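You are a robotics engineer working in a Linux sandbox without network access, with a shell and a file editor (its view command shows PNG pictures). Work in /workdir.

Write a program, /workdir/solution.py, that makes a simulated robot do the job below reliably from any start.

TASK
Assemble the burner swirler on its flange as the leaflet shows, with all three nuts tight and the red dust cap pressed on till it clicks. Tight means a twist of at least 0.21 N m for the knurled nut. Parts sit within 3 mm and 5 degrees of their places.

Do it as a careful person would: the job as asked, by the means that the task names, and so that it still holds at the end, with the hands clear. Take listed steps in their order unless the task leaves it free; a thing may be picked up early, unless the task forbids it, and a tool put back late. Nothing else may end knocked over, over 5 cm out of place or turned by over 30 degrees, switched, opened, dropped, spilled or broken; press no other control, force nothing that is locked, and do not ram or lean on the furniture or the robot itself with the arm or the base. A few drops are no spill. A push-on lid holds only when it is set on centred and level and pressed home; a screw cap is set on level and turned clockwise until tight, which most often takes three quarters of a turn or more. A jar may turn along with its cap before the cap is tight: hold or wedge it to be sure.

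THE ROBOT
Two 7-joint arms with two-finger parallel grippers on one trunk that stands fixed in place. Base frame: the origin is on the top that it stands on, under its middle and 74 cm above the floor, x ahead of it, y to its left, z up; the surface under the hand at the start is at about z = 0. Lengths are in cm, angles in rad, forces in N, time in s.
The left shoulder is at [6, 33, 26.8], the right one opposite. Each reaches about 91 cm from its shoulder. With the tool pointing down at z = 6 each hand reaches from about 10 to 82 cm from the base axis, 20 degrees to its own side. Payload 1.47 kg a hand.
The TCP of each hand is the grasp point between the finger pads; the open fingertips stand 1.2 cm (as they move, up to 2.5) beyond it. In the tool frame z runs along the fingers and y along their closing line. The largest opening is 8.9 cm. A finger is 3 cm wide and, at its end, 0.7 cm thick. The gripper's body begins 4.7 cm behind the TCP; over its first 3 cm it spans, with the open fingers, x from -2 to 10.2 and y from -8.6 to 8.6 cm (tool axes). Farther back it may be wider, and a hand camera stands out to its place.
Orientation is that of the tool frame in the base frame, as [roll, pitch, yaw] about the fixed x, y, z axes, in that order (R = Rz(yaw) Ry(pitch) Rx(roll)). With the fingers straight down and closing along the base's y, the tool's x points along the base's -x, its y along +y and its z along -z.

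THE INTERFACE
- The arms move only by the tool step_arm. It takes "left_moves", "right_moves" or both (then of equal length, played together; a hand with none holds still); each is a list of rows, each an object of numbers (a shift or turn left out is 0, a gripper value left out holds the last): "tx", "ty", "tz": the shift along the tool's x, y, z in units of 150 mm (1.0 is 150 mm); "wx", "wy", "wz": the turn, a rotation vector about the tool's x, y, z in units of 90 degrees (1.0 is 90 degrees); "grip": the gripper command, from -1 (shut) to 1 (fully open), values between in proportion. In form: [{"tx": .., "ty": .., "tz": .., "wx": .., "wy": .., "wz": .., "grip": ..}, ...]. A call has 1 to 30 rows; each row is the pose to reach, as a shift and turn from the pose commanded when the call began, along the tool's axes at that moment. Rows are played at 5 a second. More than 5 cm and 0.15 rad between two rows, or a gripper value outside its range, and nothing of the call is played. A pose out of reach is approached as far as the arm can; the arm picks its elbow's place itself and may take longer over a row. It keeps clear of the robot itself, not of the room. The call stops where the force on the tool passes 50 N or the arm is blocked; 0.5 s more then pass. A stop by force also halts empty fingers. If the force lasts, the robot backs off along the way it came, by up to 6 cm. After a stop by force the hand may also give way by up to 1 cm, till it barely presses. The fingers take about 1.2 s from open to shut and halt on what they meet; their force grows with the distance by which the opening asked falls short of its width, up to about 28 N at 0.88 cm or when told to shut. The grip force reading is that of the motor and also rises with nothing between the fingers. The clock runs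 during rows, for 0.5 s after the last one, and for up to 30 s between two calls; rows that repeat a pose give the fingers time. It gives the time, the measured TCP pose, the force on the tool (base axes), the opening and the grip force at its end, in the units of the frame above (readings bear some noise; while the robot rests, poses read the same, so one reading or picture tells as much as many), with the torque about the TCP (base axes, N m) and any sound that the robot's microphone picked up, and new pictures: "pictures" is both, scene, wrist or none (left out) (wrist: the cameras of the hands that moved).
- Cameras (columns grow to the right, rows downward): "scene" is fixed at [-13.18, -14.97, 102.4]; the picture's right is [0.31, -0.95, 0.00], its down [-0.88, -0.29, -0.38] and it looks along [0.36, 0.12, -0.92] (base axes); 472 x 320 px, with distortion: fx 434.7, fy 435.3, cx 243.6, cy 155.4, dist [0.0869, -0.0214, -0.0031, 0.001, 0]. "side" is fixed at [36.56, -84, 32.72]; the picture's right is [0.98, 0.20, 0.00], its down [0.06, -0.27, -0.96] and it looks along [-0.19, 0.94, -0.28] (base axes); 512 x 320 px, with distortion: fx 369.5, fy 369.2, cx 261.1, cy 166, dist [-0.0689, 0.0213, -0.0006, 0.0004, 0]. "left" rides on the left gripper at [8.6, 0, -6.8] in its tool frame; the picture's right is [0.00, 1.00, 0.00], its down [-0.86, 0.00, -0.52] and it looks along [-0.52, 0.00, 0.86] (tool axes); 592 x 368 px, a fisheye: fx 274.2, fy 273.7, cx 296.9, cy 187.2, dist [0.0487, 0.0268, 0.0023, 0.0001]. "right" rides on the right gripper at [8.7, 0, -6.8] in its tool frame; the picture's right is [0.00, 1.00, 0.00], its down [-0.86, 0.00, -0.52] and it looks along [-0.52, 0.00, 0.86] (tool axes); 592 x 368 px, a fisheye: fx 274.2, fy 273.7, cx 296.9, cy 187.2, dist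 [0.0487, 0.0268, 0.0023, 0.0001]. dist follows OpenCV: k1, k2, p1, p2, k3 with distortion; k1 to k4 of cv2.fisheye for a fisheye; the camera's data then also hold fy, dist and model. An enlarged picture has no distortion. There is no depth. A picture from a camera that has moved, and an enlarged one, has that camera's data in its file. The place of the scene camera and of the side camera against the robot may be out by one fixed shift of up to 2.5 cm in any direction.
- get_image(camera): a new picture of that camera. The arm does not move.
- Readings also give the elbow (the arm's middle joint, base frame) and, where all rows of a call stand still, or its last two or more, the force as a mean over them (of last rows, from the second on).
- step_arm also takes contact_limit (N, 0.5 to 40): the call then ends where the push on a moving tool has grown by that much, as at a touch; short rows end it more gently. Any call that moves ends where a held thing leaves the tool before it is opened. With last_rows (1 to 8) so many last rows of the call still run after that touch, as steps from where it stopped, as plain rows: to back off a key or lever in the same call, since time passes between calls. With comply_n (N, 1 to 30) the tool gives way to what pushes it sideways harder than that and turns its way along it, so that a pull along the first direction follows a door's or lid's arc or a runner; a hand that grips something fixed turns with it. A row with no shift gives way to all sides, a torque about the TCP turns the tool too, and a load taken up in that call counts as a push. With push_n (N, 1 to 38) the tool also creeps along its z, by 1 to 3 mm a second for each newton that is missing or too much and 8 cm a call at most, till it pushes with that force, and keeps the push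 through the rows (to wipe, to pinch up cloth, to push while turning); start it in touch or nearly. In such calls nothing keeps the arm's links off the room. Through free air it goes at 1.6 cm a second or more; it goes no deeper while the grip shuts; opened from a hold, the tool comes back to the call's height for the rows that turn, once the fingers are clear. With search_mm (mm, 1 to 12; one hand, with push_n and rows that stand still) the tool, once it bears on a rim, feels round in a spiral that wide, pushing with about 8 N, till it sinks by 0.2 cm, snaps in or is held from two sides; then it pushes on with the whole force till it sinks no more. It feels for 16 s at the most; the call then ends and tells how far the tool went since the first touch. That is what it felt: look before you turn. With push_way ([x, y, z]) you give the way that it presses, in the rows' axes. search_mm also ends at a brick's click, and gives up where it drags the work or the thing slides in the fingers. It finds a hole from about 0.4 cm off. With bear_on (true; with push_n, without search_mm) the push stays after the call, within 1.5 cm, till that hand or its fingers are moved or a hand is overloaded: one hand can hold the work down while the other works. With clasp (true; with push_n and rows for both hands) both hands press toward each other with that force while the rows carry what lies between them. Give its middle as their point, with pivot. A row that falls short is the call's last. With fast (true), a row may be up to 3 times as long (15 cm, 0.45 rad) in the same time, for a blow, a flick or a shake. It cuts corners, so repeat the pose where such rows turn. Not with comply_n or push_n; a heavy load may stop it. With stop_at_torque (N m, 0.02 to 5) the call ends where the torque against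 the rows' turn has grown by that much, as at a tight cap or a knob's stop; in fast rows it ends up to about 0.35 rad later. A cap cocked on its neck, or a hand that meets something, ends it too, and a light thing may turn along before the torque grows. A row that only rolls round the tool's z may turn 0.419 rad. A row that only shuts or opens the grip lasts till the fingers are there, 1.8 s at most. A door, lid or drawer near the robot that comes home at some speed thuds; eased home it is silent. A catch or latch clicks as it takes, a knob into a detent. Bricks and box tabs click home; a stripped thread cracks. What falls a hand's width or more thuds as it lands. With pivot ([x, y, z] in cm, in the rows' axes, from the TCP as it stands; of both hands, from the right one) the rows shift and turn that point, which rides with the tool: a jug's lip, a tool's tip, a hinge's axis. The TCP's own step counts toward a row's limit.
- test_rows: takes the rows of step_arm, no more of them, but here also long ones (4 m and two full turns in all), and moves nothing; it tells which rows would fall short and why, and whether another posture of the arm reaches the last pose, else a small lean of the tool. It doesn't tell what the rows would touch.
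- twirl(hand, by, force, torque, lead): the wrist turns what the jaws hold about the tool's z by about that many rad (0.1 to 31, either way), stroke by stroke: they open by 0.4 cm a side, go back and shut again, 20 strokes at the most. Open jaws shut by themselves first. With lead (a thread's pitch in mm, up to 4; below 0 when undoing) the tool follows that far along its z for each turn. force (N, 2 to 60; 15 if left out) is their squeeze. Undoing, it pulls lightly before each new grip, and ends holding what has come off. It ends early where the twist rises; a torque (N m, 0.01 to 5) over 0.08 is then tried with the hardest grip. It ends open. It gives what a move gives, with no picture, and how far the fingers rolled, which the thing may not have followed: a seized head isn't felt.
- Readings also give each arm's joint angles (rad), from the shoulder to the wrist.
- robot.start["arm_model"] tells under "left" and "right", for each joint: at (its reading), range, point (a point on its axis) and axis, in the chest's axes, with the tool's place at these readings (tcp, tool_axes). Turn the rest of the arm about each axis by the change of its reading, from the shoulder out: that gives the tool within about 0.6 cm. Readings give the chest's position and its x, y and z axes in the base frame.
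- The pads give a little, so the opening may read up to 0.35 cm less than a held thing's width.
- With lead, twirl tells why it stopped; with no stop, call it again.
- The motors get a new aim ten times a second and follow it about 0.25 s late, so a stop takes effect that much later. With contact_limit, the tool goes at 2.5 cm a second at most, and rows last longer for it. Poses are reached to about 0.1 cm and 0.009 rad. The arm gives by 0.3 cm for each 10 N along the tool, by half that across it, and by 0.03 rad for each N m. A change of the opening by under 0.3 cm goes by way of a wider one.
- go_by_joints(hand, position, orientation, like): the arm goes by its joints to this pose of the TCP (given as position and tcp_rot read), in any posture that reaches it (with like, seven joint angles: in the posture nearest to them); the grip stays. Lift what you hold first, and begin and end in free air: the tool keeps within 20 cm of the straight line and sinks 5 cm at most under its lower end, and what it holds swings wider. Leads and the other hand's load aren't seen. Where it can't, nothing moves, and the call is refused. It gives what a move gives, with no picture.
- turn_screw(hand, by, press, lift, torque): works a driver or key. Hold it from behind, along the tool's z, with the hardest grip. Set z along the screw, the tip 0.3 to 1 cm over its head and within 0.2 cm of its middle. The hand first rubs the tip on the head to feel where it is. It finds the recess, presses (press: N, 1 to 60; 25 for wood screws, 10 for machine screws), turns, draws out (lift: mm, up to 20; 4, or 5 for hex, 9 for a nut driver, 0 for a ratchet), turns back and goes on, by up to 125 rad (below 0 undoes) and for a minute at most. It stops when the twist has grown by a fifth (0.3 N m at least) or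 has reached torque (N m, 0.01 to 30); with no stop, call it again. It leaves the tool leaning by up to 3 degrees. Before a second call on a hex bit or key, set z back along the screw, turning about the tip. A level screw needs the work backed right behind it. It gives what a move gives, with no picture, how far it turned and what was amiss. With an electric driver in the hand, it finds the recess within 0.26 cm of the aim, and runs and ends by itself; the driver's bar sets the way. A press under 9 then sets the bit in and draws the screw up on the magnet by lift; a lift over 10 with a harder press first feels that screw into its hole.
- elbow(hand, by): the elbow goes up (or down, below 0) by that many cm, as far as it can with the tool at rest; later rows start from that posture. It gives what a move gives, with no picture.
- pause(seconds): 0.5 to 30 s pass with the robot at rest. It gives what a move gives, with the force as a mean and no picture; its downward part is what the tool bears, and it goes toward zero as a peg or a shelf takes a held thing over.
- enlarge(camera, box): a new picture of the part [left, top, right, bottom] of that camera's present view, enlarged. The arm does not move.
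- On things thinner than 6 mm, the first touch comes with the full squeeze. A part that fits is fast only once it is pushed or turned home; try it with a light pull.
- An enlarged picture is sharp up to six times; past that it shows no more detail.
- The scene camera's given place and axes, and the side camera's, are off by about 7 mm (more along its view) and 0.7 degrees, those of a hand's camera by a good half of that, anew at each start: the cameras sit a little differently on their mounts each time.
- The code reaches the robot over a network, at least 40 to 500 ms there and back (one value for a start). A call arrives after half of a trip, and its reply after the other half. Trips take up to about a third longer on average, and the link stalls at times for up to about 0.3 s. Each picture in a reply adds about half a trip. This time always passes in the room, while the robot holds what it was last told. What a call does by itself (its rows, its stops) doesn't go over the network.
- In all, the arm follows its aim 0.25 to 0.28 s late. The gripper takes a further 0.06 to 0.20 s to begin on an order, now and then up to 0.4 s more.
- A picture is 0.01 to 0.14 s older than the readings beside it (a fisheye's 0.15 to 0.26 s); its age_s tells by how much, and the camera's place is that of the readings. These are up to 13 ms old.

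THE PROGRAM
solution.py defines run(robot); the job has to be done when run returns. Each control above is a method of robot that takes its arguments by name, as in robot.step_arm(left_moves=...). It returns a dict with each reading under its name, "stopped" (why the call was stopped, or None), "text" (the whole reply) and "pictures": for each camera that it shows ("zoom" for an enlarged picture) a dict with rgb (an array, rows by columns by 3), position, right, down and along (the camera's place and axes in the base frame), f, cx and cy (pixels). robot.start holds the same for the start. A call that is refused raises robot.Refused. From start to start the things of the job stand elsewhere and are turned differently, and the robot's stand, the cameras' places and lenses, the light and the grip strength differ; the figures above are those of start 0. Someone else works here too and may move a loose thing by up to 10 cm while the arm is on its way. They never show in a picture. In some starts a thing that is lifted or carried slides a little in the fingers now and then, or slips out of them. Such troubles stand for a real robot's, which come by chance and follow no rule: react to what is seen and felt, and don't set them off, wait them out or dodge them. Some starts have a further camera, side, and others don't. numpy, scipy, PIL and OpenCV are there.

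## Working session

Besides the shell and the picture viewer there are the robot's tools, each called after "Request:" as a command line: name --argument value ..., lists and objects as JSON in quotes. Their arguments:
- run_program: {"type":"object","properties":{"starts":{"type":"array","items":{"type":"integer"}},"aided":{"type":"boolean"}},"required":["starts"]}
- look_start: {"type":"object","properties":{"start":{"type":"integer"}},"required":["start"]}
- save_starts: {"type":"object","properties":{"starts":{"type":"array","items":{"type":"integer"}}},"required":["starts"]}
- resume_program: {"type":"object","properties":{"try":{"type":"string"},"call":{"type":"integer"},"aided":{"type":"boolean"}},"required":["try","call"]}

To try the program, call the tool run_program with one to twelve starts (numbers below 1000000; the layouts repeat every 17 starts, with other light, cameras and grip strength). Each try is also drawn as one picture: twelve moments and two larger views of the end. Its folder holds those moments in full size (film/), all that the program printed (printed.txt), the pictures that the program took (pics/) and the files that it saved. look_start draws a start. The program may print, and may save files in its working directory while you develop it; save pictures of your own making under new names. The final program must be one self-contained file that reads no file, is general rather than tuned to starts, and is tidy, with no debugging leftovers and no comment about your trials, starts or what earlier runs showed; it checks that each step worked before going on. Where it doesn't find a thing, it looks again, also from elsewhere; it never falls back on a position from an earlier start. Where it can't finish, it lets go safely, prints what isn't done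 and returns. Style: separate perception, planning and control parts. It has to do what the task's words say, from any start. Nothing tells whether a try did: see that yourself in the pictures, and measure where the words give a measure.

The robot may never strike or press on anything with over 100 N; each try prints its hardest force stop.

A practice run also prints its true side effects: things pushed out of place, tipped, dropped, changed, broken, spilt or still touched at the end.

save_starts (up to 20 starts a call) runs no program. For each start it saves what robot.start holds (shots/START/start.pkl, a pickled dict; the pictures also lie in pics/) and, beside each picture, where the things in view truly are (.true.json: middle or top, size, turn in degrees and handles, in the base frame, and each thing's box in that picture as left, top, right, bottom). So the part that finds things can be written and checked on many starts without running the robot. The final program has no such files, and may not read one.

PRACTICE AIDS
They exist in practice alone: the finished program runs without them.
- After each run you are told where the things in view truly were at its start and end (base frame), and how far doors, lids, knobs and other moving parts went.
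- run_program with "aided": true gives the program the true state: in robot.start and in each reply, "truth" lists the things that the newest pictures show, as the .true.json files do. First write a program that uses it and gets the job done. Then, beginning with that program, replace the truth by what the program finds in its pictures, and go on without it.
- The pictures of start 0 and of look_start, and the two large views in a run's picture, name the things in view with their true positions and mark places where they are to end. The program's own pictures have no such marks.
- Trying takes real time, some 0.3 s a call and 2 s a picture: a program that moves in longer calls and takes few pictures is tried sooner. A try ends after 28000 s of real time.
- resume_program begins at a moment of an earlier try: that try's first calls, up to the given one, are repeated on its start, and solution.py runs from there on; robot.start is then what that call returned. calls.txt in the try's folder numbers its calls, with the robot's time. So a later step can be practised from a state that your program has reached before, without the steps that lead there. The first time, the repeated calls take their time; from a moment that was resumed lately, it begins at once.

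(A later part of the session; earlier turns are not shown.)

```bash
cd /workdir; cat src/30_planning.py src/35_grasps.py src/37_regrasps.py
```

```text
# ======================================================================
# Planning: what is in the way, which posture reaches a pose, and by which route
# ======================================================================

@dataclass
class Reach:
    """A posture for the first of some poses, the room left round the arm in all of them, and its cost."""
    T: np.ndarray
    q: np.ndarray
    clearance: float
    cost: float


def ball_gaps(middles, radii, others):
    """For each posture, the least gap between its balls (n, m, 3) and other balls, fixed or per posture."""
    squares = ((middles ** 2).sum(-1)[..., None] + (others[..., :3] ** 2).sum(-1)[..., None, :]
               - 2 * middles @ np.swapaxes(others[..., :3], -1, -2))
    return (np.sqrt(np.maximum(squares, 0)) - radii[:, None] - others[..., None, :, 3]).min((1, 2))


def body_balls(arm, q, opening, column=True):
    hand = hand_balls(opening)
    return np.vstack([np.c_[arm.balls(arm.frames(q))[0], arm.radii], arm.column if column else arm.column[:0],
                      np.c_[apply(arm.tool(q), hand[:, :3]), hand[:, 3]]])


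class Planner:
    """Plans for one arm while the other stands still."""

    ROLLS = np.arange(-2.9, 2.95, 0.145)
    AMPLE = 3.0   # more clearance than this is worth nothing

    def __init__(self, arm, room, other_balls, opening, load=None, touched=(), shunned=()):
        """load: points of what the hand holds, in the tool's frame; touched: things that the hand may be at;
        shunned: postures that have failed."""
        self.arm, self.room, self.shunned = arm, room, shunned
        self.fixed = np.vstack([pole_balls(), other_balls + [0, 0, 0, 1.5]])
        self.hand = hand_balls(opening)
        if load is not None:
            self.hand = np.vstack([self.hand, np.c_[load, np.zeros(len(load))]])
        self.solids = [(thing, thing.solid(), thing in touched) for thing in room.things]

    def hand_clearance(self, R, p):
        """The room left round the hand at tool poses R (n, 3, 3), p (n, 3)."""
        middles, radii = p[:, None] + self.hand[:, :3] @ R.transpose(0, 2, 1), self.hand[:, 3]
        gaps = self.room.distance(middles) - radii
        for thing, solid, touched in self.solids:
            near = (np.linalg.norm(middles - thing.T[:3, 3], axis=-1) < thing.kind.radius + 14) & (radii >= 0.1 * touched)
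            if near.any():
                gap = solid.distance(middles[near]) - radii[np.nonzero(near)[1]]
                gaps[near] = np.minimum(gaps[near], 15 * gap + 2 if touched else 2 * gap - 0.5)
        gaps = np.minimum(gaps.min(1), ball_gaps(middles, radii, np.vstack([self.fixed, self.arm.column])))
        return np.where((middles[..., 2] - radii).min(1) < -0.1, -9.0, gaps)

    def arm_clearance(self, q):
        """The room left round the links, and between the hand and the upper arm, in postures (n, 7)."""
        arm, frames = self.arm, self.arm.frames(q)
        middles, (R, p) = arm.balls(frames), frames[7]
        bulky = self.hand[self.hand[:, 3] > 1]
        outer = np.concatenate([middles[:, arm.links > 4], p[:, None] + bulky[:, :3] @ R.transpose(0, 2, 1)], 1)
        outer_radii = np.r_[arm.radii[arm.links > 4], bulky[:, 3]]
        upper = np.concatenate([middles, np.broadcast_to(arm.radii[:, None], (len(p), len(arm.radii), 1))], -1)
        return np.min([(np.minimum(self.room.distance(middles), self.room.headroom(middles)) - arm.radii).min(1),
                       ball_gaps(middles, arm.radii, self.fixed),
                       ball_gaps(outer, outer_radii, arm.column[:5]),
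                       ball_gaps(outer, outer_radii, upper[:, :6])], 0)

    def in_sight(self, point, eye):
        """Whether neither the room nor the robot's fixed parts stand between a point and an eye."""
        ray = point + (eye - point) * np.linspace(0.15, 1, 16)[:, None]
        return (self.room.distance(ray).min() > -0.5
                and ball_gaps(ray[None], np.zeros(len(ray)), np.vstack([self.fixed, self.arm.core]))[0] > 0.5)

    def clearance(self, q):
        return np.minimum(self.arm_clearance(q), self.hand_clearance(*self.arm.frames(q)[7]))

    def reach(self, poses, near, roll=0.0):
        """The best posture that passes through poses, and can roll the tool that far either way; None if there is none."""
        arm, stack = self.arm, np.array(poses)
        hand = self.hand_clearance(stack[:, :3, :3], stack[:, :3, 3]).min()
        if hand < 0:
            return None
        q = np.array([arm.postures(T, self.ROLLS) for T in poses])
        q = q[:, np.isfinite(q).all((0, 2))]
        q = q[:, (np.abs(q - q[0]).max((0, 2)) < 1.2) & (np.abs(q[0, :, 4]) < 2.0)
              & (np.abs(q[0, :, 6]) < 2.9 - 1.15 * roll)]
        if not q.size:
            return None
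        clearance = np.minimum(hand, self.arm_clearance(q.reshape(-1, 7)).reshape(q.shape[:2]).min(0))
        to_limit = np.minimum(q - arm.limits[:, 0], arm.limits[:, 1] - q).min((0, 2))
        cost = (np.maximum(self.AMPLE - clearance, 0) ** 2 + 0.8 * q[0, :, 4] ** 2 + 0.25 * np.abs(q[0, :, 2])
                + 0.15 * np.abs(q[0] - near).max(1) + 8 * np.maximum(0.25 - to_limit, 0)
                + 6 * np.maximum(0.9 - q[:, :, 3].min(0), 0) + 4 * np.abs(q - q[0]).max((0, 2)) ** 2)
        cost[clearance < 0] = np.inf
        for posture in self.shunned:
            cost[np.abs(q[0] - posture).max(1) < 0.4] = np.inf
        best = cost.argmin()
        return Reach(poses[0], q[0, best], clearance[best], cost[best]) if np.isfinite(cost[best]) else None

    def free(self, a, b, margin):
        """Whether the straight way between two postures keeps the margin, or what its ends have."""
        count = int(np.abs(b - a).max() / 0.035) + 4
        clearance = self.clearance(a + (b - a) * np.linspace(0, 1, count)[:, None])
        share = np.linspace(0, 1, count)
        ease = margin * np.abs(b - a).max() / 0.25
        needed = np.minimum(margin, np.minimum(clearance[0] + ease * share, clearance[-1] + ease * (1 - share)) - 0.4)
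        return (clearance >= needed).all()

    def route(self, start, goal, trail=(), barred=()):
        """Postures that lead from start to goal by straight moves of the joints. trail: postures it has been in."""
        for margin in (2.0, 0.7):
            if ((tuple(start), tuple(goal)) not in barred) and self.free(start, goal, margin):
                return [goal]
            nodes = np.array([start, goal] + self.waypoints(start, goal, trail, margin))
            cost = 0.6 + np.abs(nodes[:, None] - nodes).max(-1)
            cost += 0.02 * self.arm.frames(nodes)[7][1][:, 2]
            known = set()
            while True:
                length, before = dijkstra(np.where(np.isfinite(cost), cost, 0), indices=0, return_predecessors=True)
                if not np.isfinite(length[1]):
                    break
                path = [1]
                while path[0] != 0:
                    path.insert(0, before[path[0]])
                for leg in zip(path, path[1:]):
                    a, b = nodes[list(leg)]
                    if leg not in known and ((tuple(a), tuple(b)) in barred or not self.free(a, b, margin)):
                        cost[leg] = np.inf
                        break
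                    known.add(leg)
                else:
                    return list(nodes[path[1:]])
        raise NoWay("no free way for the arm")

    def waypoints(self, start, goal, trail, margin):
        """Postures over, and drawn back from, both ends of a move, and some in the open between them."""
        arm, nodes = self.arm, list(trail)
        for q in (start, goal, (start + goal) / 2):
            T = arm.tool(q)
            out = unit((T[:3, 3] - arm.shoulder) * [1, 1, 0])
            shifts = [h * UP for h in (4, 9, 16, 26)] + [-8 * T[:3, 2]]
            shifts += [h * UP + d * out for h in (6, 18) for d in (-12, 10)]
            for shift in shifts:
                options = arm.postures(moved(T, shift), q[6] + np.linspace(-0.6, 0.6, 9))
                if np.isfinite(options).any():
                    nodes.append(options[np.nanargmin(np.abs(options - q).sum(1))])
            nodes += [arm.upright(np.arctan2(out[1], out[0]), lean, bend, roll) for roll in (0.0, q[6])
                      for lean, bend in ((-1.05, 2.3), (-0.65, 2.2), (-0.2, 1.9))]
        nodes = np.array(nodes)
        nodes = nodes[((nodes > arm.limits[:, 0]) & (nodes < arm.limits[:, 1])).all(1)]
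        return list(nodes[self.clearance(nodes) >= margin])


def cheapest(options):
    return min((option for option in options if option), key=lambda option: option.cost, default=None)


def plan_rest(planner, near, needed):
    """A posture in which an arm waits, drawn in and clear of the balls that the other arm needs."""
    arm = planner.arm
    q = np.array([arm.upright(azimuth, lean, bend, roll) for azimuth in np.arange(-10, 11) * PI / 12
                  for lean, bend in ((-0.85, 2.3), (-0.55, 2.25), (-0.25, 2.0)) for roll in (0, -PI / 2, PI / 2)])
    gaps = [ball_gaps(balls[None, :, :3], balls[:, 3], needed)[0]
            for balls in (body_balls(arm, posture, 8.9, column=False) for posture in q)]
    cost = (2 * np.maximum(planner.AMPLE - planner.clearance(q), 0) ** 2 + 0.1 * np.maximum(14 - np.array(gaps), 0) ** 2
            + np.abs(q - near).max(1) + 0.5 * np.abs(q[:, 0]) + 0.2 * np.abs(q[:, 6]))
    return q[cost.argmin()]


def rank_viewpoints(camera, arm, points, lacking, screens):
    """Tool poses, best first, with how much detail each would add at points of the table that lack it."""
    ranked = []
    for radius in (22, 36, 50):
        for azimuth in np.arange(-5, 6) * PI / 7:
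            for heading in azimuth + np.radians([-135, -45, 45, 135]):
                T = pose(arm.shoulder * [1, 1, 0] + polar(radius, azimuth, 32), pointing_down(heading))
                eye = T @ camera.mount
                shown = camera.lens.shows(apply(inverse(eye), points), border=12)
                detail = detail_at(points[shown], eye[:3, 3], camera.lens, screens + finger_shape(8.9).at(T))
                ranked.append((np.clip(detail - (ENOUGH_DETAIL - lacking[shown]), 0, lacking[shown]).sum(), T))
    return sorted(ranked, key=lambda entry: -entry[0])


# ======================================================================
# Planning: which hand holds a part, and how
# ======================================================================

TILTS = np.radians([0, 12, 20, 28, 36])
RELEASE = 0.8           # how much wider than a part the fingers open to let it go
OVER_FLANGE = 11.5      # the height of a part's foot when it is brought over the flange


@dataclass
class Visit:
    """How a hand comes down to a spot: the tool's pose on the part, turned; and the posture rise cm back along way."""
    hand: "Hand"
    spot: Spot
    turn: np.ndarray
    grasp: np.ndarray
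    rise: float
    way: np.ndarray
    q: np.ndarray
    cost: float

    def tool(self, height=0.0):
        return moved(self.spot.pose() @ self.turn @ self.grasp, height * self.way)


def turns_of(kind):
    """The turns about its axis after which a part is as it was."""
    return [standing(0, 0, 0, yaw) for yaw in np.arange(0, 2 * PI - 0.01, kind.period or PI / 8)]


def grasp_of(kind, tilt=0.0):
    """The tool's pose in a part's frame. A tilted finger holds a low part near its lower corner."""
    R, slope = pointing_down(0, tilt), abs(np.sin(tilt)) + 1e-9
    offset = np.clip(1.55 - (kind.tips - 0.2) / slope, 0, 1.0)
    tip = max(kind.tips, 0.2 + (1.55 - offset) * slope) * UP + np.sign(tilt) * offset * R[:, 0]
    return pose(tip - fingertips(kind.width) * R[:, 2], R)


def way_up(closing):
    """The steepest direction in which fingers that close along a line slide off a part."""
    return unit(UP - closing[2] * closing)


def plan_visit(hand, planner, spot, turns, grasp, rise, roll=0.0, slanted=False):
    """The cheapest way to come down to a spot with the grasp, turned by one of turns; None if there is none.

    slanted: the hand does not come straight down but along the sides of a part that leans."""
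    options = []
    for turn in turns:
        T = spot.pose() @ turn @ grasp
        way = way_up(T[:3, 1]) if slanted else UP
        reach = (way[2] > 0.65 and T[2, 2] < -0.25
                 and planner.reach([moved(T, rise * share * way) for share in (1, 0.5, 0.2, 0)], hand.joints(), roll))
        if reach:
            options.append(Visit(hand, spot, turn, grasp, rise, way, reach.q, reach.cost + 0.01 * apart(T, pose(hand.arm.shoulder))))
    return cheapest(options)


def plan_pick(hand, kind, spots, grasp):
    return cheapest(plan_visit(hand, hand.planner(kind.width + kind.play, touched=hand.rig.room.at(spot)), spot,
                               turns_of(kind), grasp, kind.height - kind.tips + 5, slanted=True) for spot in spots)


def plan_put(hand, load, spots):
    """load: the part, with its pose in the tool's frame."""
    return cheapest(plan_visit(hand, hand.planner(load.kind.width + RELEASE, load, [spot.thing]), spot,
                               turns_of(load.kind), inverse(load.T), OVER_FLANGE - spot.pose()[2, 3]) for spot in spots)


def plan_transfer(hands, kind, sources, seats):
    """The visit to one of sources from which a part is most safely brought to one of seats. Tilting costs extra."""
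    best, lowest = None, np.inf
    sides = np.arange(4) * PI / 6 if kind is COVER else [0.0]
    for tilt in sorted({*TILTS, *-TILTS}, key=abs):
        for hand in hands:
            extra = 14 * abs(tilt) + 0.5 * hand.resting
            for side in sides:
                grasp = standing(0, 0, 0, side) @ grasp_of(kind, tilt)
                pick = extra < lowest and plan_pick(hand, kind, sources, grasp)
                put = pick and extra + pick.cost < lowest and plan_put(hand, Thing(kind, inverse(grasp)), seats)
                if put and extra + pick.cost + put.cost < lowest:
                    best, lowest = pick, extra + pick.cost + put.cost
    return best


def plan_strokes(hands, spot):
    """The visit to a nut in the middle of a stroke, and how far the hand can roll from there either way."""
    grasp = grasp_of(NUT)
    for roll in (1.64, 1.2, 0.8, 0.4):
        visits = []
        for hand in hands:
            planner = hand.planner(NUT.width + RELEASE, touched=[spot.thing])
            sweeps = [(turn, np.array([spot.pose() @ turn @ standing(0, 0, 0, yaw) @ grasp for yaw in span(roll, roll / 12)]))
                      for turn in turns_of(NUT)]
            turns = [turn for turn, sweep in sweeps if planner.hand_clearance(sweep[:, :3, :3], sweep[:, :3, 3]).min() > 1.2]
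            visit = plan_visit(hand, planner, spot, turns, grasp, 6.15, roll)
            if visit and visit.cost < (5 if roll > 0.5 else np.inf):
                visits.append(visit)
        if visits:
            return min(visits, key=lambda visit: visit.cost + 0.5 * abs(visit.q[6]) + 0.5 * visit.hand.resting), roll
    raise NoWay("no hand can turn a nut on that stud")


def plan_press(hands, spot):
    """The visit that brings the shut fingertips down on the middle of the cap."""
    grasp = pose((0, 0, CAP.height + fingertips(0)), pointing_down(0))
    visits = [plan_visit(hand, hand.planner(0.0, touched=[spot.thing]), spot, turns_of(CAP), grasp, 5.0) for hand in hands]
    if not any(visits):
        raise NoWay("no hand can press on the cap")
    return min(filter(None, visits), key=lambda visit: visit.cost + 0.5 * visit.hand.resting)


# ======================================================================
# Planning: taking a part up as it lies and setting it down, so that it can be taken properly
# ======================================================================

PITCHES = np.radians(np.arange(-35, 71, 7.5))   # the tilts of the tool that keep the hand off the table


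def closing_lines(kind, T):
    """The directions in a part's frame along which the fingers can close on it."""
    if kind is VANE:
        return [*np.eye(3), *-np.eye(3)]
    return list(polar(1, np.arctan2(T[2, 1], T[2, 0]) + np.arange(16) * PI / 8))


def grasps_on(kind, T, line, pitch):
    """Poses of the tool, in its frame, that close along a line on a part at T; and how far within the pads they hold it."""
    width, closing = kind.width_along(line), T[:3, :3] @ line
    way = way_up(closing)
    level = np.cross(way, closing)
    R = np.stack([level, closing, -way], 1) @ about(1, pitch)
    tips = apply(T, kind.height / 2 * UP) + np.array([a * level + h * way for a in span(2.7, 0.3) for h in span(2.4, 0.3)])
    lowest = 0.08 + 1.5 * abs(R[2, 0]) + (width + kind.play + 1.4) / 2 * abs(closing[2])
    tips = np.unique((tips + np.maximum(lowest - tips[:, 2:], 0) / way[2] * way).round(3), axis=0)
    x, _, z = np.moveaxis((apply(T, kind.core()) - tips[:, None]) @ R, -1, 0)
    bites = np.min([1.5 - np.abs(x), -z, z + 3.5], 0).max(1)
    firm = bites > (0.22 if kind is VANE else 0.4)
    return np.array([inverse(T) @ pose(tip - fingertips(width) * R[:, 2], R) for tip in tips[firm]]), bites[firm]


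def rests(kind, line):
    """The poses in which a part can be let go on the table with a closing line level, each with its angle off upright."""
    first = UP if abs(line[2]) < 0.7 else np.array([1.0, 0, 0])
    rights_itself = kind in (CONE, NUT, CAP)
    found = []
    for angle in np.radians([0] if kind is COVER else [0, 90, 180, 270] + [15, -15] * rights_itself):
        R = about(1, angle) @ np.array([np.cross(first, line), -line, first])
        off = min(lean_of(R), PI - lean_of(R)) if kind.reversible else lean_of(R)
        found.append((off, pose((*-R[:2, 2] * kind.height / 2, -(kind.shape.points @ R[2]).min()), R)))
    return sorted(found, key=lambda rest: rest[0])


def pitch_of(T):
    return np.arctan2(T[..., 2, 0], -T[..., 2, 2])


def strain(pitch):
    """The cost of working with the tool tilted."""
    return 2.5 * (pitch - 0.2) ** 2


def shortfall(tools, opening):
    """How far the table keeps the hand from coming down to each of a stack of tool poses."""
    balls, pitch = hand_balls(opening), pitch_of(tools)
    heights = tools[..., 2, 3:] + tools[..., 2, :3] @ balls[:, :3].T - balls[:, 3] - 0.3 * (balls[:, 3] > 1)
    return np.where((pitch > PITCHES[0] - 0.1) & (pitch < PITCHES[-1] + 0.1), np.maximum(0.08 - heights.min(-1), 0), 9)


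def free_places(hand, kind):
    """Points of the table with room all round, at which a hand works with ease; the best first."""
    rig, room = hand.rig, hand.rig.room
    cells = apply(room.table, [(x, y, 0) for x in np.arange(9, room.size[0] - 8, 3.0) for y in np.arange(9, room.size[1] - 8, 3.0)])
    gaps = np.min([room.distance(cells) - 4]
                  + [thing.kind.footprint(apply(inverse(thing.T), cells)) - 2 * (thing.kind.height > 3.5) for thing in room.things]
                  + [foot.kind.footprint(cells - foot.T[:3, 3]) - 9 for foot in rig.feet], 0) - kind.size()
    cost = np.abs(np.linalg.norm((cells - hand.arm.shoulder)[:, :2], axis=1) - 42) / 6 - np.minimum(gaps, 9)
    return cells[gaps > 1.5][np.argsort(cost[gaps > 1.5])]


def plan_laying(hand, load, rest):
    """The visit that sets a part down on a free place in the pose rest; one that lies can be stood up from there."""
    kind, grasp = load.kind, inverse(load.T)
    planner = hand.planner(kind.width_along(grasp[:3, 1]) + RELEASE, load)
    places = np.array([standing(x, y, 0, yaw) @ rest for x, y, _ in free_places(hand, kind)[:60] for yaw in np.arange(12) * PI / 6])
    if not len(places):
        return None
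    tools = places @ grasp
    clearance = np.minimum(planner.hand_clearance(tools[:, :3, :3], tools[:, :3, 3]), planner.AMPLE)
    visits = []
    for T in places[np.argsort(-clearance, kind="stable")[:(clearance > 1).sum()][:240]]:
        visit = plan_visit(hand, planner, Spot(Thing(kind, T)), [pose()], grasp, kind.size() + 6)
        stand_up = pose(T[:3, 3] * [1, 1, 0] + 3.5 * UP, pointing_down(np.arctan2(T[1, 2], T[0, 2]), PITCHES[1]))
        if visit and (abs(T[2, 2]) > 0.5 or hand.planner(5.0).reach([stand_up], hand.joints())):
            visits.append(visit)
        if len(visits) > 11:
            break
    return cheapest(visits)


def plan_set_down(hand, load):
    """The visit that sets a held part down on the table as near to upright as its hold allows."""
    kind, grasp = load.kind, inverse(load.T)
    line = np.eye(3)[np.abs(grasp[:3, 1]).argmax()] * np.sign(grasp[:3, 1]) if kind is VANE else unit(grasp[:3, 1] * [1, 1, 0])
    for off, rest in rests(kind, line):
        gap = shortfall(rest @ grasp, kind.width_along(line) + RELEASE)
        if gap < 0.3 + 0.4 * (off > 1) and (visit := plan_laying(hand, load, raised(rest, gap))):
            return visit
    raise NoWay(f"the {hand.name} hand finds no place to set the {kind.name} down")


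def holds_for_regrasp(hand, kind, spot):
    """For each way to close on a part and to set it down after: (cost, grasp, rest, how far the part stands up between the fingers)."""
    T = spot.pose()
    for line in closing_lines(kind, T):
        way, width = way_up(T[:3, :3] @ line), kind.width_along(line)
        planner = hand.planner(width + kind.play, touched=hand.rig.room.at(spot))
        for pitch in PITCHES if way[2] > 0.65 else ():
            grasps, bites = grasps_on(kind, T, line, pitch)
            if not len(grasps):
                continue
            tools = T @ grasps
            clearance = np.min([planner.hand_clearance(tools[:, :3, :3], tools[:, :3, 3] + h * way) for h in (0, 1, 2.5)], 0)
            costs = 1.5 / bites + np.maximum(planner.AMPLE - clearance, 0) ** 2 + strain(pitch)
            for off, rest in rests(kind, line):
                gaps = shortfall(rest @ grasps, width + RELEASE)
                usable = np.flatnonzero((clearance > 0.3) & (gaps < 0.01 + 0.45 * (off > 1)))
                if len(usable):
                    best = usable[(costs + 8 * gaps)[usable].argmin()]
                    corners = apply(tools[best], [(x, 0, fingertips(width)) for x in (-1.5, 1.5)])
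                    yield (16 * off + costs[best] + 8 * gaps[best] + strain(pitch_of(rest @ grasps[best])), grasps[best],
                           raised(rest, gaps[best]), (apply(T, kind.shape.points) @ way).max() - (corners @ way).min())


def plan_regrasp(hands, kind, spot):
    """The visit that takes a part up so that it can be set down nearest to upright; None if there is none."""
    holds = sorted(((*hold, hand) for hand in hands for hold in holds_for_regrasp(hand, kind, spot)), key=lambda hold: hold[0])
    best, lowest, layings = None, np.inf, {}
    for cost, grasp, rest, depth, hand in holds:
        if cost + 1 > lowest:
            break
        planner = hand.planner(kind.width_along(grasp[:3, 1]) + kind.play, touched=hand.rig.room.at(spot))
        pick = plan_visit(hand, planner, spot, [pose()], grasp, depth + 5, slanted=True)
        if pick and cost + pick.cost < lowest:
            alike = (hand, round(lean_of(rest) / 0.2), round(pitch_of(rest @ grasp) / 0.13))
            if alike not in layings:
                layings[alike] = plan_laying(hand, Thing(kind, inverse(grasp)), rest)
            if layings[alike] and cost + pick.cost + layings[alike].cost < lowest:
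                best, lowest = pick, cost + pick.cost + layings[alike].cost
    return best
```

```bash
cd /workdir; cat src/40_control.py src/50_survey_moves.py
```

```text
# ======================================================================
# Control: one hand's moves, readings and pictures
# ======================================================================

class Rig:
    """The robot, its newest readings, and its two hands."""

    def __init__(self, robot):
        self.robot, self.readings = robot, robot.start
        self.clicked = False    # whether a snap has been heard
        self.room = Room()
        self.hands = [Hand(self, name) for name in HANDS]
        self.feet = [Thing(POLE_FOOT, pose())] + [Thing(ARM_FOOT, standing(*h.arm.shoulder[:2])) for h in self.hands]

    def call(self, control, **arguments):
        try:
            reply = getattr(self.robot, control)(**arguments)
        except self.robot.Refused as refusal:
            raise NoWay(f"{control} was refused: {refusal}") from None
        if "clock" in reply and "left_position" in reply:
            self.readings = reply
        self.clicked |= "snap" in str(reply.get("heard"))
        return reply


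class Hand:
    def __init__(self, rig, name):
        start = rig.robot.start
        self.rig, self.name = rig, name
        self.arm = Arm(start["arm_model"][name], start["chest position"])
        self.aim = self.tool()          # the pose last commanded
        self.camera = Camera(start["pictures"][name], self.aim)
        self.load = None                # the Thing that it holds, with its pose in the tool's frame
        self.trail = []                 # the last postures that it travelled through
        self.shunned = []               # postures that have failed with the part at hand
        self.resting = False
        self.still = True

    def reading(self, name):
        return np.array(self.rig.readings[f"{self.name}_{name}"], float)

    def tool(self):
        return pose(self.reading("position"), Rotation.from_euler("xyz", self.reading("tcp_rot")).as_matrix())

    def joints(self):
        return self.reading("joint angles")

    def opening(self):
        return float(self.reading("opening"))

    def holds(self, width):
        """Whether the fingers stand as far apart as a part is wide."""
        return -0.38 < self.opening() - width < 0.3

    def load_width(self):
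        return self.load.kind.width_along(self.load.T[1, :3])

    def other(self):
        return next(hand for hand in self.rig.hands if hand is not self)

    def balls(self, q=None):
        return body_balls(self.arm, self.joints() if q is None else q, self.opening())

    def planner(self, opening=None, load=None, touched=(), alone=True):
        """alone: the other arm is taken to make way, which it does once the room is mapped."""
        room, other, load = self.rig.room, self.other(), load or self.load
        return Planner(self.arm, room, other.arm.core if alone and room.mapped() else other.balls(),
                       self.opening() if opening is None else opening, load and load.solid().corners(), touched, self.shunned)

    # ---- moves

    def travel(self, q):
        """Goes to the posture q, once the other arm has made way for it there and a little lower."""
        there = self.balls(q)
        if self.rig.room.mapped():
            self.other().make_way(np.vstack([there, there - [0, 0, 8, 0], self.balls((q + self.joints()) / 2)]))
        self.resting = False
        try:
            self.follow_route(q)
        except NoWay:
            self.shunned.append(q)
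            raise

    def make_way(self, needed):
        own = body_balls(self.arm, self.joints(), self.opening(), column=False)
        if not self.resting or ball_gaps(own[None, :, :3], own[:, 3], needed)[0] < 6:
            rest = plan_rest(self.planner(alone=False), self.joints(), needed)
            if np.abs(rest - self.joints()).max() > 0.1:
                self.follow_route(rest)
            self.resting = True

    def follow_route(self, q):
        """Goes by the joints, round what is in the way, to the posture q."""
        planner, barred, start = self.planner(alone=False), set(), self.joints()
        for _ in range(8):
            for goal in planner.route(start, q, self.trail, barred):
                T = self.arm.tool(goal)
                try:
                    reply = self.rig.call("go_by_joints", hand=self.name, position=T[:3, 3].tolist(), like=goal.tolist(),
                                          orientation=Rotation.from_matrix(T[:3, :3]).as_euler("xyz").tolist())
                except NoWay:
                    barred.add((tuple(start), tuple(goal)))
                    break
                self.trail = self.trail[-5:] + [start]
                self.aim, self.still, start = self.tool() if reply["stopped"] else T, False, goal
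                self.check_load(reply)
                if reply["stopped"]:
                    raise Failed(f"the {self.name} arm was stopped: {reply['stopped']}")
            else:
                return
        raise NoWay(f"the {self.name} arm refuses that posture")

    def visit(self, T):
        """Travels to a pose if it can be reached; returns whether it can."""
        option = self.planner().reach([T], self.joints())
        if not option:
            return False
        try:
            self.travel(option.q)
        except NoWay:
            return False
        return True

    def rows(self, T, step, turn=0.14):
        way = inverse(self.aim) @ T
        shift, spin = way[:3, 3], Rotation.from_matrix(way[:3, :3]).as_rotvec()
        count = int(max(1, np.ceil(np.linalg.norm(shift) / step), np.ceil(np.linalg.norm(spin) / turn)))
        return [row(shift * i / count, spin * i / count) for i in range(1, count + 1)]

    def play(self, rows, **options):
        self.still = False
        reply = self.rig.call("step_arm", **{f"{self.name}_moves": rows}, **options)
        self.check_load(reply)
        return reply

    def check_load(self, reply):
        if self.load and ("left the tool" in str(reply["stopped"]) or self.opening() < self.load_width() - 0.38):
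            load, self.load, self.aim = self.load, None, self.tool()
            raise Lost(load.kind, self.aim @ load.T)

    def move(self, T, step=3.0, **options):
        """Goes straight to T; returns whether it got there without a stop."""
        rows = self.rows(T, step)
        if len(rows) > 30:
            way = inverse(self.aim) @ T
            half = self.aim @ twist(np.r_[way[:3, 3], Rotation.from_matrix(way[:3, :3]).as_rotvec()] / 2)
            return self.move(half, step, **options) and self.move(T, step, **options)
        stopped = self.play(rows, **options)["stopped"]
        here = self.tool()
        if stopped and "row's line" in stopped:
            way = unit(T[:3, 3] - self.aim[:3, 3])
            self.aim = pose(self.aim[:3, 3] + way * (way @ (here - self.aim)[:3, 3]), here[:3, :3])
        elif stopped or np.linalg.norm((here - T)[:3, 3]) > 0.7:
            self.aim = here
        else:
            self.aim = T
            return True
        return False

    def lift(self, height, step=3.0, way=UP, **options):
        """Goes straight up, or down for a height below 0."""
        return self.move(moved(self.aim, height * way), step, **options)

    def roll(self, angle, step=0.41, sink=0.0, **options):
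        """Rolls the tool clockwise in rows of about step rad, going along its z by a little; returns the stop, if any."""
        count = int(max(1, np.ceil(abs(angle) / step - 1e-6), np.ceil(abs(sink) / 0.12)))
        shares = np.arange(1, count + 1) / count
        stopped = self.play([row((0, 0, sink * share), (0, 0, angle * share)) for share in shares], **options)["stopped"]
        self.aim = self.tool() if stopped else self.aim @ standing(0, 0, sink, angle)
        return stopped

    def centre(self, T, tolerance, way=UP):
        """Works off what the tool is off the line that leads along way through T."""
        for _ in range(2):
            self.settle()
            miss = (T - self.tool())[:3, 3] + self.height_over(T, way) * way
            if np.linalg.norm(miss) < tolerance:
                break
            self.move(pose(self.aim[:3, 3] + (1 if np.linalg.norm(miss) > 0.2 else 0.7) * miss, T[:3, :3]), 1.0)

    def feel_in(self, width, force):
        """Feels round in a spiral of that width in mm till what it holds sinks, and then pushes it down."""
        self.play([row()] * 3, push_n=force, search_mm=width, push_way=(-self.aim[2, :3]).tolist())
        self.aim = self.tool()

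    def height_over(self, T, way=UP):
        return (self.tool() - T)[:3, 3] @ way

    def grip(self, opening):
        self.play([{"grip": float(np.clip(opening / 4.45 - 1, -1, 1))}])

    def settle(self):
        if not self.still:
            self.rig.call("pause", seconds=0.5)
            self.still = True

    # ---- pictures

    def screens(self, thing):
        """All that may hide a thing from the camera."""
        others = [other for other in self.rig.room.things + self.rig.feet if other is not thing and apart(other.T, thing.T) < 30]
        solids = sum((other.solid() for other in others), Shape())
        return solids + self.load.solid().at(self.tool()) if self.load and self.load is not thing else solids

    def look(self, points=None):
        """A view of all that the camera sees, or an enlarged one round points."""
        self.settle()
        lens, tool = self.camera.lens, self.tool()
        if points is None:
            picture = self.rig.call("get_image", camera=self.name)["pictures"][self.name]
        else:
            pixels = np.clip(lens.project(apply(inverse(tool @ self.camera.mount), points)), 0, lens.size)
            half = np.clip(np.ptp(pixels, axis=0).max() / 2 + 8, 50, lens.size.min() / 2)
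            middle = np.clip((pixels.min(0) + pixels.max(0)) / 2, half, lens.size - half)
            box = [int(round(edge)) for edge in (*(middle - half), *(middle + half))]
            picture = self.rig.call("enlarge", camera=self.name, box=box)["pictures"]["zoom"]
        return View(picture, self.camera, tool, self.opening(), np.vstack([pole_balls(), self.balls(), self.other().balls()]))


def row(shift=(0, 0, 0), spin=(0, 0, 0)):
    return dict(zip(("tx", "ty", "tz", "wx", "wy", "wz"), [*map(float, np.divide(shift, 15)), *map(float, np.divide(spin, PI / 2))]))


# ======================================================================
# Control: looking round
# ======================================================================

# Places close to the robot and high over the table from which each hand looks first, and its turns there.
LOOKOUTS = {"right": ((18, -14, 36), (135, 45, -45, -135)), "left": ((30, 30, 36), (-135, -45, 45, 135))}


def frame_round(T, radius, height):
    return apply(T, (circle(radius, 0, 12) + circle(radius, height, 12)).points)


def draw_in(hand):
    """Lifts the hand and brings it toward its shoulder, which is safe before anything is known of the room."""
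    foot = hand.arm.shoulder * [1, 1, 0]
    out = (hand.aim[:3, 3] - foot) * [1, 1, 0]
    hand.move(raised(hand.aim, 36 - hand.aim[2, 3]), 4.5)
    hand.move(moved(hand.aim, -out * max(0, 1 - 30 / np.linalg.norm(out))), 4.5)


def circle_round(hand, position, turns, points=None):
    """Views from one place, with the camera turned by each of turns (degrees) from the way the arm reaches."""
    azimuth = np.arctan2(*(position - hand.arm.shoulder)[1::-1])
    return [hand.look(points) for turn in turns if hand.visit(pose(position, pointing_down(azimuth + np.radians(turn))))]


def look_round(rig):
    views = []
    for hand in rig.hands[::-1]:
        own = [] if hand.load else circle_round(hand, np.array(LOOKOUTS[hand.name][0], float), LOOKOUTS[hand.name][1])
        hand.camera.blue = hand.camera.blue or table_blueness(own)
        views += own
    return views


def calibrate_hand(hand, flange):
    """Finds how the hand's camera sits on its mount, from views of the flange."""
    frame = apply(flange.T, (circle(10.4, 0) + circle(9.2, 7)).points)
    views = circle_round(hand, flange.T[:3, 3] + 30 * UP, (-120, 0, 120), frame)
    views += circle_round(hand, flange.T[:3, 3] + 16 * UP, (135, 45, -45, -135), frame)
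    if len(views) < 3:
        raise Failed(f"the {hand.name} hand cannot look at the flange from enough sides")
    for reach in (1.8, 0.3):
        flange.T, quality = calibrate(hand.camera, views, FLANGE, flange.T, reach)
    if quality < 0.7:
        raise Failed(f"the {hand.name} camera does not show the flange clearly")


def look_further(rig, views, count):
    """Adds up to count views of those parts of the table that the views so far show poorly."""
    room = rig.room
    screens = sum((foot.solid() for foot in rig.feet), room.fixtures)
    for _ in range(count):
        points, lacking = TopView(views, room.table, room.size, 0.6, room.fixtures).wanting(screens)
        ranked = [(gain, T, hand) for hand in rig.hands if not hand.load
                  for gain, T in rank_viewpoints(hand.camera, hand.arm, points, lacking, screens) if gain > 25]
        for _, T, hand in sorted(ranked, key=lambda entry: -entry[0]):
            if hand.visit(T):
                views.append(hand.look())
                break
        else:
            return


def survey(rig):
    """Maps the room, calibrates both cameras and finds the things of the job."""
    for hand in rig.hands:
        draw_in(hand)
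    views = look_round(rig)
    rig.room, top = map_room(views, rig.feet, KIT[:1])
    if not rig.room.things:
        raise Failed("the flange was not found")
    flange = rig.room.things[0]
    for hand in rig.hands:
        calibrate_hand(hand, flange)
    rig.room, top = map_room(views, rig.feet, [], [flange])
    look_further(rig, views, 5)
    rig.room, top = map_room(views, rig.feet, KIT[1:], [flange])
    for thing in rig.room.things[1:]:
        if thing.kind is RACK:
            thing.carries = [(VANE, pocket) for pocket in POCKETS]
        if thing.kind.period:
            top.orient(thing)


def views_round(rig, point, distance, frame=None):
    """Views of a point from up to four sides, with the TCP about that far from it."""
    hands = sorted((hand for hand in rig.hands if not hand.load), key=lambda hand: np.linalg.norm(point - hand.arm.shoulder))
    views = []
    for sector in np.radians([135, 45, -45, -135]):
        options = []
        for order, hand in enumerate(hands):
            azimuth = np.arctan2(*(point - hand.arm.shoulder)[1::-1])
            planner = hand.planner()
            for turn, tilt, extra in product((0, 0.5, -0.5), (0, -0.3, -0.55), (0, 7)):
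                R = pointing_down(azimuth + sector + turn, tilt)
                T = pose(point - (distance + extra) * R[:, 2], R)
                reach = planner.in_sight(point, (T @ hand.camera.mount)[:3, 3]) and planner.reach([T], hand.joints())
                if reach:
                    options.append((reach.cost + 3 * order + abs(turn) - 4 * tilt + 0.3 * extra, T, hand))
        for _, T, hand in sorted(options, key=lambda option: option[0])[:4]:
            if hand.visit(T):
                views.append(hand.look(frame))
                break
    return views


def known_shape(rig):
    return sum((thing.solid() for thing in rig.room.things + rig.feet), Shape())


def examine(rig, kind, middle):
    """Looks closely for a part that the room does not list, within a few cm of a point; returns it as it lies, or None."""
    size = kind.size()
    views = views_round(rig, middle, 9 + 1.8 * size, frame_round(pose(middle - 1.5 * UP), size + 2.8, 3))
    if len(views) < 2:
        return None
    seats = [raised(seat.pose(), height) for seat in rig.room.free_seats(kind) if apart(seat.pose(), pose(middle)) < size + 1.5
             for height in (-0.8, 0, 0.8)]
    T, quality = locate_anyhow(views, kind, middle, 2.2 + 0.25 * size, known_shape(rig), seats)
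    return Thing(kind, come_to_rest(kind, T)) if quality > 0.82 else None


def search(rig, thing):
    """Corrects the pose of a thing that the room does not list: looks round where it was, and then all over the table."""
    room, kind, near, views, tried = rig.room, thing.kind, thing.middle(), [], []
    for look in (lambda: views.extend(views_round(rig, near * [1, 1, 0], 24)),
                 lambda: views.extend(look_round(rig)), lambda: look_further(rig, views, 5)):
        look()
        if not views:
            continue
        top = TopView(views, room.table, room.size, 0.3, room.fixtures)
        upright = [] if kind is VANE else top.find(kind, 1, room.things + rig.feet)
        if kind in (FLANGE, RACK):
            if upright:
                thing.T = upright[0].T if kind.oblong else pose(upright[0].T[:3, 3], thing.T[:3, :3])
                return top.orient(thing)
            continue
        below = [Thing(kind, seat.pose()) for seat in room.free_seats(kind) if apart(seat.pose(), pose(near)) < 1.5]
        places = chain((other.middle() for other in upright + below), likely_places(views, room, kind, known_shape(rig), near))
        for place in islice((place for place in places if all(np.linalg.norm(place - other) > 1.5 for other in tried)), 5):
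            tried.append(place)
            if found := examine(rig, kind, place):
                thing.T = found.T
                return
    raise Failed(f"the {kind.name} was not found")


def find_again(rig, thing):
    """Finds a thing that is no longer where it was."""
    rig.room.things.remove(thing)
    try:
        search(rig, thing)
    finally:
        rig.room.things.append(thing)
```

```bash
cd /workdir; cat src/60_skills.py src/70_job.py
```

```text
# ======================================================================
# Control: taking, fitting, tightening and pressing
# ======================================================================

CLEAR = 0.5         # the share of a thing's edges that a picture must show
PITCH = 0.125       # of the studs' thread
NUT_RUN = 0.85      # how far a nut goes down from where it is set on
TIGHT = 0.23        # N m, with a margin for the reading's noise


def reach_of(kind):
    """The radius that a close picture of a part has to take in."""
    return np.linalg.norm(kind.shape.points[:, :2], axis=1).max() + 0.5


def sight(hand, spot, close, also=()):
    """Corrects the pose of a spot's thing from a picture of all of it, or from a close one of the spot.

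    also: further points that the picture is to show."""
    thing, kind = spot.thing, spot.thing.kind
    covered = hand.load and hand.load.kind is COVER
    local = close and kind in (FLANGE, RACK) and not covered
    frame = frame_round(spot.pose(), 4.3, 3.0) if local else frame_round(thing.T, reach_of(kind) + 0.7 * (not close), kind.height)
    view = hand.look(np.vstack([frame, *also]))
    if hand.load:
        sight_load(hand, view)
    reach = 0.35 if close else 1.0
    turn = 0.0 if local or not kind.period else 0.03 if covered else min(reach / kind.radius, 0.15)
    T, quality = locate(view, thing.shape(), thing.T, reach, turn, hand.screens(thing), spot.place[:3, 3] + 2 * UP if local else None)
    if quality < CLEAR:
        raise Missing(thing)
    thing.T = T


def sight_load(hand, view):
    """Corrects the pose of the held part, which may have slid, tipped or turned in the fingers."""
    load, kind = hand.load, hand.load.kind
    T = view.tool @ load.T
    if kind is COVER:
        T = T @ standing(0, 0, 0, wrap(yaw_of(locate(view, kind.shape, T, 0.6, 0.3)[0]) - yaw_of(T)))
    T, quality = locate_freely(view, kind.shape, T, (-1.6, 0.45), 0.05)
    if quality < CLEAR:
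        raise BadHold(f"the {kind.name} does not show clearly in the fingers")
    load.T = inverse(view.tool) @ T


def come_down(visit, opening):
    """Brings the open fingers round a part, with one look from over it and one from just above; returns whether they got there."""
    hand, spot, way = visit.hand, visit.spot, visit.way
    hand.grip(opening)
    hand.travel(visit.q)
    sight(hand, spot, close=False)
    if not hand.move(visit.tool(visit.rise - 4), 0.6, contact_limit=6):
        hand.shunned.append(visit.q)
        raise Missing(spot.thing)
    sight(hand, spot, close=True)
    hand.centre(visit.tool(), 0.11, way)
    hand.lift(-hand.height_over(visit.tool(), way), 0.35, way, contact_limit=5)
    return hand.height_over(visit.tool(), way) < 0.3


def take(visit, kind):
    """Grips a part, sees how it lies in the fingers while it still stands, and lifts it."""
    hand, spot = visit.hand, visit.spot
    width = kind.width_along((visit.turn @ visit.grasp)[:3, 1])
    there = come_down(visit, width + kind.play)
    if there:
        hand.grip(0)
    hand.rig.room.remove(spot)
    if not (there and hand.holds(width)):
        hand.shunned.append(visit.q)
        hand.grip(width + kind.play)
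        hand.lift(visit.rise, 1.0, visit.way)
        raise Lost(kind, spot.pose())
    expected = inverse(hand.tool()) @ spot.pose()
    expected[1, 3] -= apply(expected, kind.height / 2 * UP)[1]
    view = hand.look(frame_round(hand.tool() @ expected, reach_of(kind), kind.height))
    T, quality = locate(view, kind.shape, view.tool @ expected, 0.25, 0.03 * bool(kind.period))
    hand.load = Thing(kind, inverse(view.tool) @ T if quality > CLEAR else expected)
    if not hand.lift(1.5, 0.5, visit.way, contact_limit=18):
        let_go(hand, visit.rise)
        raise Lost(kind, spot.pose())
    hand.lift(visit.rise - 1.5, way=visit.way)


def let_go(hand, rise):
    opening, hand.load = hand.load_width() + RELEASE, None
    hand.grip(opening)
    hand.lift(rise)


def set_down(hand):
    """Sets the held part on a free place of the table, as near to upright as may be; returns it as it was meant to rest."""
    kind = hand.load.kind
    for _ in range(4):
        visit = plan_set_down(hand, hand.load)
        hand.travel(visit.q)
        with suppress(BadHold):
            sight_load(hand, hand.look(frame_round(hand.tool() @ hand.load.T, reach_of(kind) + 0.5, kind.height)))
        visit.grasp = inverse(hand.load.T)
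        if shortfall(visit.tool(), hand.opening()) > 0.3:
            continue
        hand.move(visit.tool(2.0), 0.6, contact_limit=5)
        hand.lift(-hand.height_over(visit.tool()) - 1.0, 0.12, contact_limit=3)
        if hand.height_over(visit.tool()) < 1.7:
            let_go(hand, visit.rise)
            return visit.spot.thing
        hand.shunned.append(visit.q)
        hand.lift(visit.rise - hand.height_over(visit.tool()))
    raise Failed(f"the {kind.name} could not be set down")


def line_up(hand, visit, close):
    """Corrects a visit from one picture of the held part and its seat."""
    kind = hand.load.kind
    sight(hand, visit.spot, close, [frame_round(hand.tool() @ hand.load.T, reach_of(kind), kind.height)])
    visit.grasp = inverse(hand.load.T)


def push_home(hand, visit):
    """Lowers the held part onto its seat, feeling round for it where it catches; returns whether it got there."""
    def home():
        hand.settle()
        return hand.height_over(visit.tool()) < 0.18

    hand.lift(-hand.height_over(visit.tool()) - 0.1, 0.2, contact_limit=5)
    for width in (2, 4):
        if home():
            return True
        hand.feel_in(width, 18 if hand.load.kind is CAP else 9)
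    return home()


def put(hand, seats):
    """Fits the held part to one of seats, lets it go and checks it; returns that seat."""
    kind = hand.load.kind
    visit = plan_put(hand, hand.load, seats)
    if not visit:
        raise BadHold(f"the {hand.name} hand cannot bring the {kind.name} to its place")
    hand.travel(visit.q)
    line_up(hand, visit, close=False)
    for _ in range(4):
        hand.move(visit.tool(kind.entry + 0.6), 0.6, contact_limit=6)
        line_up(hand, visit, close=True)
        hand.centre(visit.tool(), 0.06)
        if push_home(hand, visit):
            break
        hand.lift(kind.entry + 0.6 - hand.height_over(visit.tool()), 0.3)
    else:
        hand.lift(visit.rise - kind.entry - 0.6)
        raise BadHold(f"the {kind.name} does not go into its place")
    let_go(hand, visit.rise)
    check_seated(hand, visit.spot, kind)
    return visit.spot


def check_seated(hand, spot, kind):
    """Checks that a part stands at a spot of the flange: in one picture or, in doubt, from all round. Only then it counts as there."""
    flange, expected = spot.thing, Thing(kind, spot.pose())

    def in_place(thing):
        miss = thing.middle() - expected.middle()
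        return np.hypot(*miss[:2]) < 0.3 and abs(miss[2] + 0.1) < 0.45 and lean_of(thing.T) < 0.1

    flange.carries = [(held, at) for held, at in flange.carries if held is not kind or apart(at, spot.place) > 0.1]
    view = hand.look(frame_round(expected.T, reach_of(kind) + 0.3, kind.height))
    T, quality = locate_freely(view, kind.shape, expected.T, (-0.3, 1.25), 0.15, flange.solid())
    if quality < CLEAR or not in_place(Thing(kind, T)):
        hand.grip(8.9)
        found = examine(hand.rig, kind, expected.middle())
        if not found:
            raise Lost(kind, expected.T)
        if not in_place(found):
            raise Askew(found)
    flange.carries.append((kind, spot.place))


def tighten(rig, spot):
    """Runs a nut down its stud, stroke by stroke, and tightens it till it bears the twist that is asked for."""
    visit, roll = plan_strokes(rig.hands, spot)
    hand = visit.hand
    if not come_down(visit, NUT.width + RELEASE):
        raise Failed("the fingers do not get round the nut")
    hand.lift(0.1 - NUT_RUN, 0.3)
    middle = visit.tool(0.1 - NUT_RUN)

    def stroke(angle, step, torque=None):
        """Returns whether the nut stood that torque."""
        hand.roll(-roll - wrap(yaw_of(middle) - yaw_of(hand.aim)), sink=hand.aim[2, 3] - middle[2, 3])
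        hand.centre(pose(middle[:3, 3], hand.aim[:3, :3]), 0.14)
        hand.grip(0)
        if not hand.holds(NUT.width):
            hand.grip(NUT.width + RELEASE)
            hand.lift(visit.rise)
            check_seated(hand, Spot(spot.thing, raised(spot.place, -0.35)), NUT)
            raise Failed("the nut is not between the fingers")
        limit = {"stop_at_torque": torque + max(0.0, -float(hand.reading("moment")[2]))} if torque else {}
        stopped = hand.roll(angle, step, 0.04 + PITCH * angle / (2 * PI), **limit)
        hand.grip(NUT.width + RELEASE)
        return "torque" in str(stopped)

    for _ in range(int(1.5 * PI * NUT_RUN / PITCH / roll)):
        if stroke(2 * roll, 0.41, 0.12):
            break
    else:
        raise Failed("the nut turns without coming tight")
    for _ in range(6):
        for _ in range(2):
            stroke(min(2 * roll, 1.64), 0.41)
        if stroke(0.6, 0.025, TIGHT):
            break
    else:
        raise Failed("the nut does not bear the twist that is asked for")
    hand.roll(-wrap(yaw_of(middle) - yaw_of(hand.aim)))
    hand.lift(visit.rise)
    check_seated(hand, Spot(spot.thing, raised(spot.place, -NUT_RUN)), NUT)


def press_cap(rig, spot):
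    """Presses the cap home with the shut fingertips, harder each time till its click has been heard."""
    visit = plan_press(rig.hands, spot)
    hand = visit.hand
    hand.grip(0)
    hand.travel(visit.q)
    sight(hand, spot, close=False)
    for force in (25, 32, 39):
        hand.move(visit.tool(1.5), 0.6, contact_limit=6)
        hand.lift(-hand.height_over(visit.tool()) - 1.6, 0.1, contact_limit=force)
        hand.settle()
        hand.lift(1.5 - hand.height_over(visit.tool()))
        if rig.clicked:
            break
    hand.lift(visit.rise - 1.5)
    check_seated(hand, spot, CAP)
    if not rig.clicked:
        raise Failed("the dust cap has not clicked")


# ======================================================================
# The job
# ======================================================================

AWKWARD = 5.5   # the cost of a visit above which it pays to move the part to a better place first
TRIES = 14      # takings and looks again, for one part


def back_off(hand):
    """Takes a hand that is down among the parts straight up, clear of them."""
    if not hand.load and hand.opening() < 8 and hand.reading("finger_force") > 5:
        hand.grip(hand.opening() + RELEASE)
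    if hand.aim[2, 3] < OVER_FLANGE + 3:
        hand.lift(min(OVER_FLANGE + 4 - hand.aim[2, 3], 7), 1.5)


def find_part(rig, kind, near):
    for hand in rig.hands:
        if not hand.load and hand.opening() < 8:
            hand.grip(8.9)
    part = Thing(kind, near)
    search(rig, part)
    rig.room.things.append(part)


def stand_aside(hand):
    """Sets the held part down on the table and sees how it has come to rest."""
    laid = set_down(hand)
    hand.grip(8.9)
    found = examine(hand.rig, laid.kind, laid.middle())
    if not found:
        raise Lost(laid.kind, laid.T)
    hand.rig.room.things.append(found)


def recover(rig, trouble):
    """Clears the way for another try, and brings what is known of the room up to date."""
    print(f"Trying again: {trouble}.")
    for hand in rig.hands:
        back_off(hand)
    if isinstance(trouble, Missing):
        find_again(rig, trouble.thing)
    elif isinstance(trouble, Lost):
        find_part(rig, trouble.kind, trouble.T)
    elif isinstance(trouble, Askew):
        rig.room.things.append(trouble.thing)
    elif isinstance(trouble, BadHold):
        stand_aside(next(hand for hand in rig.hands if hand.load))


def fetch(rig, kind, seats):
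    """Takes a part as it is to be fitted or, where that cannot be, sets it upright in a better place."""
    if not rig.room.supplies(kind):
        find_part(rig, kind, seats[0].pose())
    for spots in rig.room.supplies(kind):
        direct = plan_transfer(rig.hands, kind, spots, seats)
        if not direct or direct.cost > AWKWARD:
            regrasp = next(filter(None, (plan_regrasp(rig.hands, kind, spot) for spot in spots)), None)
            if regrasp and (not direct or regrasp.cost < direct.cost - 2):
                take(regrasp, kind)
                return stand_aside(regrasp.hand)
        if direct:
            return take(direct, kind)
    for hand in rig.hands:
        hand.shunned = []
    raise Missing(rig.room.supplies(kind)[0][0].thing)


def fit_one(rig, kind, seats):
    """Fits one part to one of seats, and fastens it."""
    trouble, seat, rig.clicked = None, None, False
    for hand in rig.hands:
        hand.shunned = []
    for _ in range(TRIES):
        try:
            if trouble:
                recover(rig, trouble)
                trouble = None
            if not seat and not any(hand.load for hand in rig.hands):
                fetch(rig, kind, seats)
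            for hand in rig.hands:
                if hand.load:
                    seat = put(hand, seats)
            if seat:
                if kind is NUT:
                    tighten(rig, seat)
                if kind is CAP:
                    press_cap(rig, seat)
                return
        except Failed as failure:
            trouble = failure
            if isinstance(trouble, (Lost, Askew)):
                seat = None
    raise Failed(f"a {kind.name} could not be fitted" + f" ({trouble})" * bool(trouble))


def assemble(rig):
    for kind in STEPS:
        while seats := rig.room.free_seats(kind):
            fit_one(rig, kind, seats)


def clear_hands(rig):
    """Sets down what is still held, and takes both hands away from the work."""
    for hand in rig.hands:
        with suppress(Failed):
            back_off(hand)
            if hand.load:
                set_down(hand)
    for flange in rig.room.of_kind(FLANGE):
        for hand in rig.hands:
            with suppress(Failed):
                hand.make_way(np.array([[*flange.T[:3, 3] + z * UP, 12] for z in (5, 15)]))


def run(robot):
    rig = Rig(robot)
    try:
        survey(rig)
        assemble(rig)
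    except Failed as trouble:
        left = [kind.name for kind in STEPS if rig.room.free_seats(kind) or not rig.room.of_kind(FLANGE)]
        print(f"Not done: {trouble}. Still to be fitted: {', '.join(left) or 'nothing'}.")
    clear_hands(rig)
```

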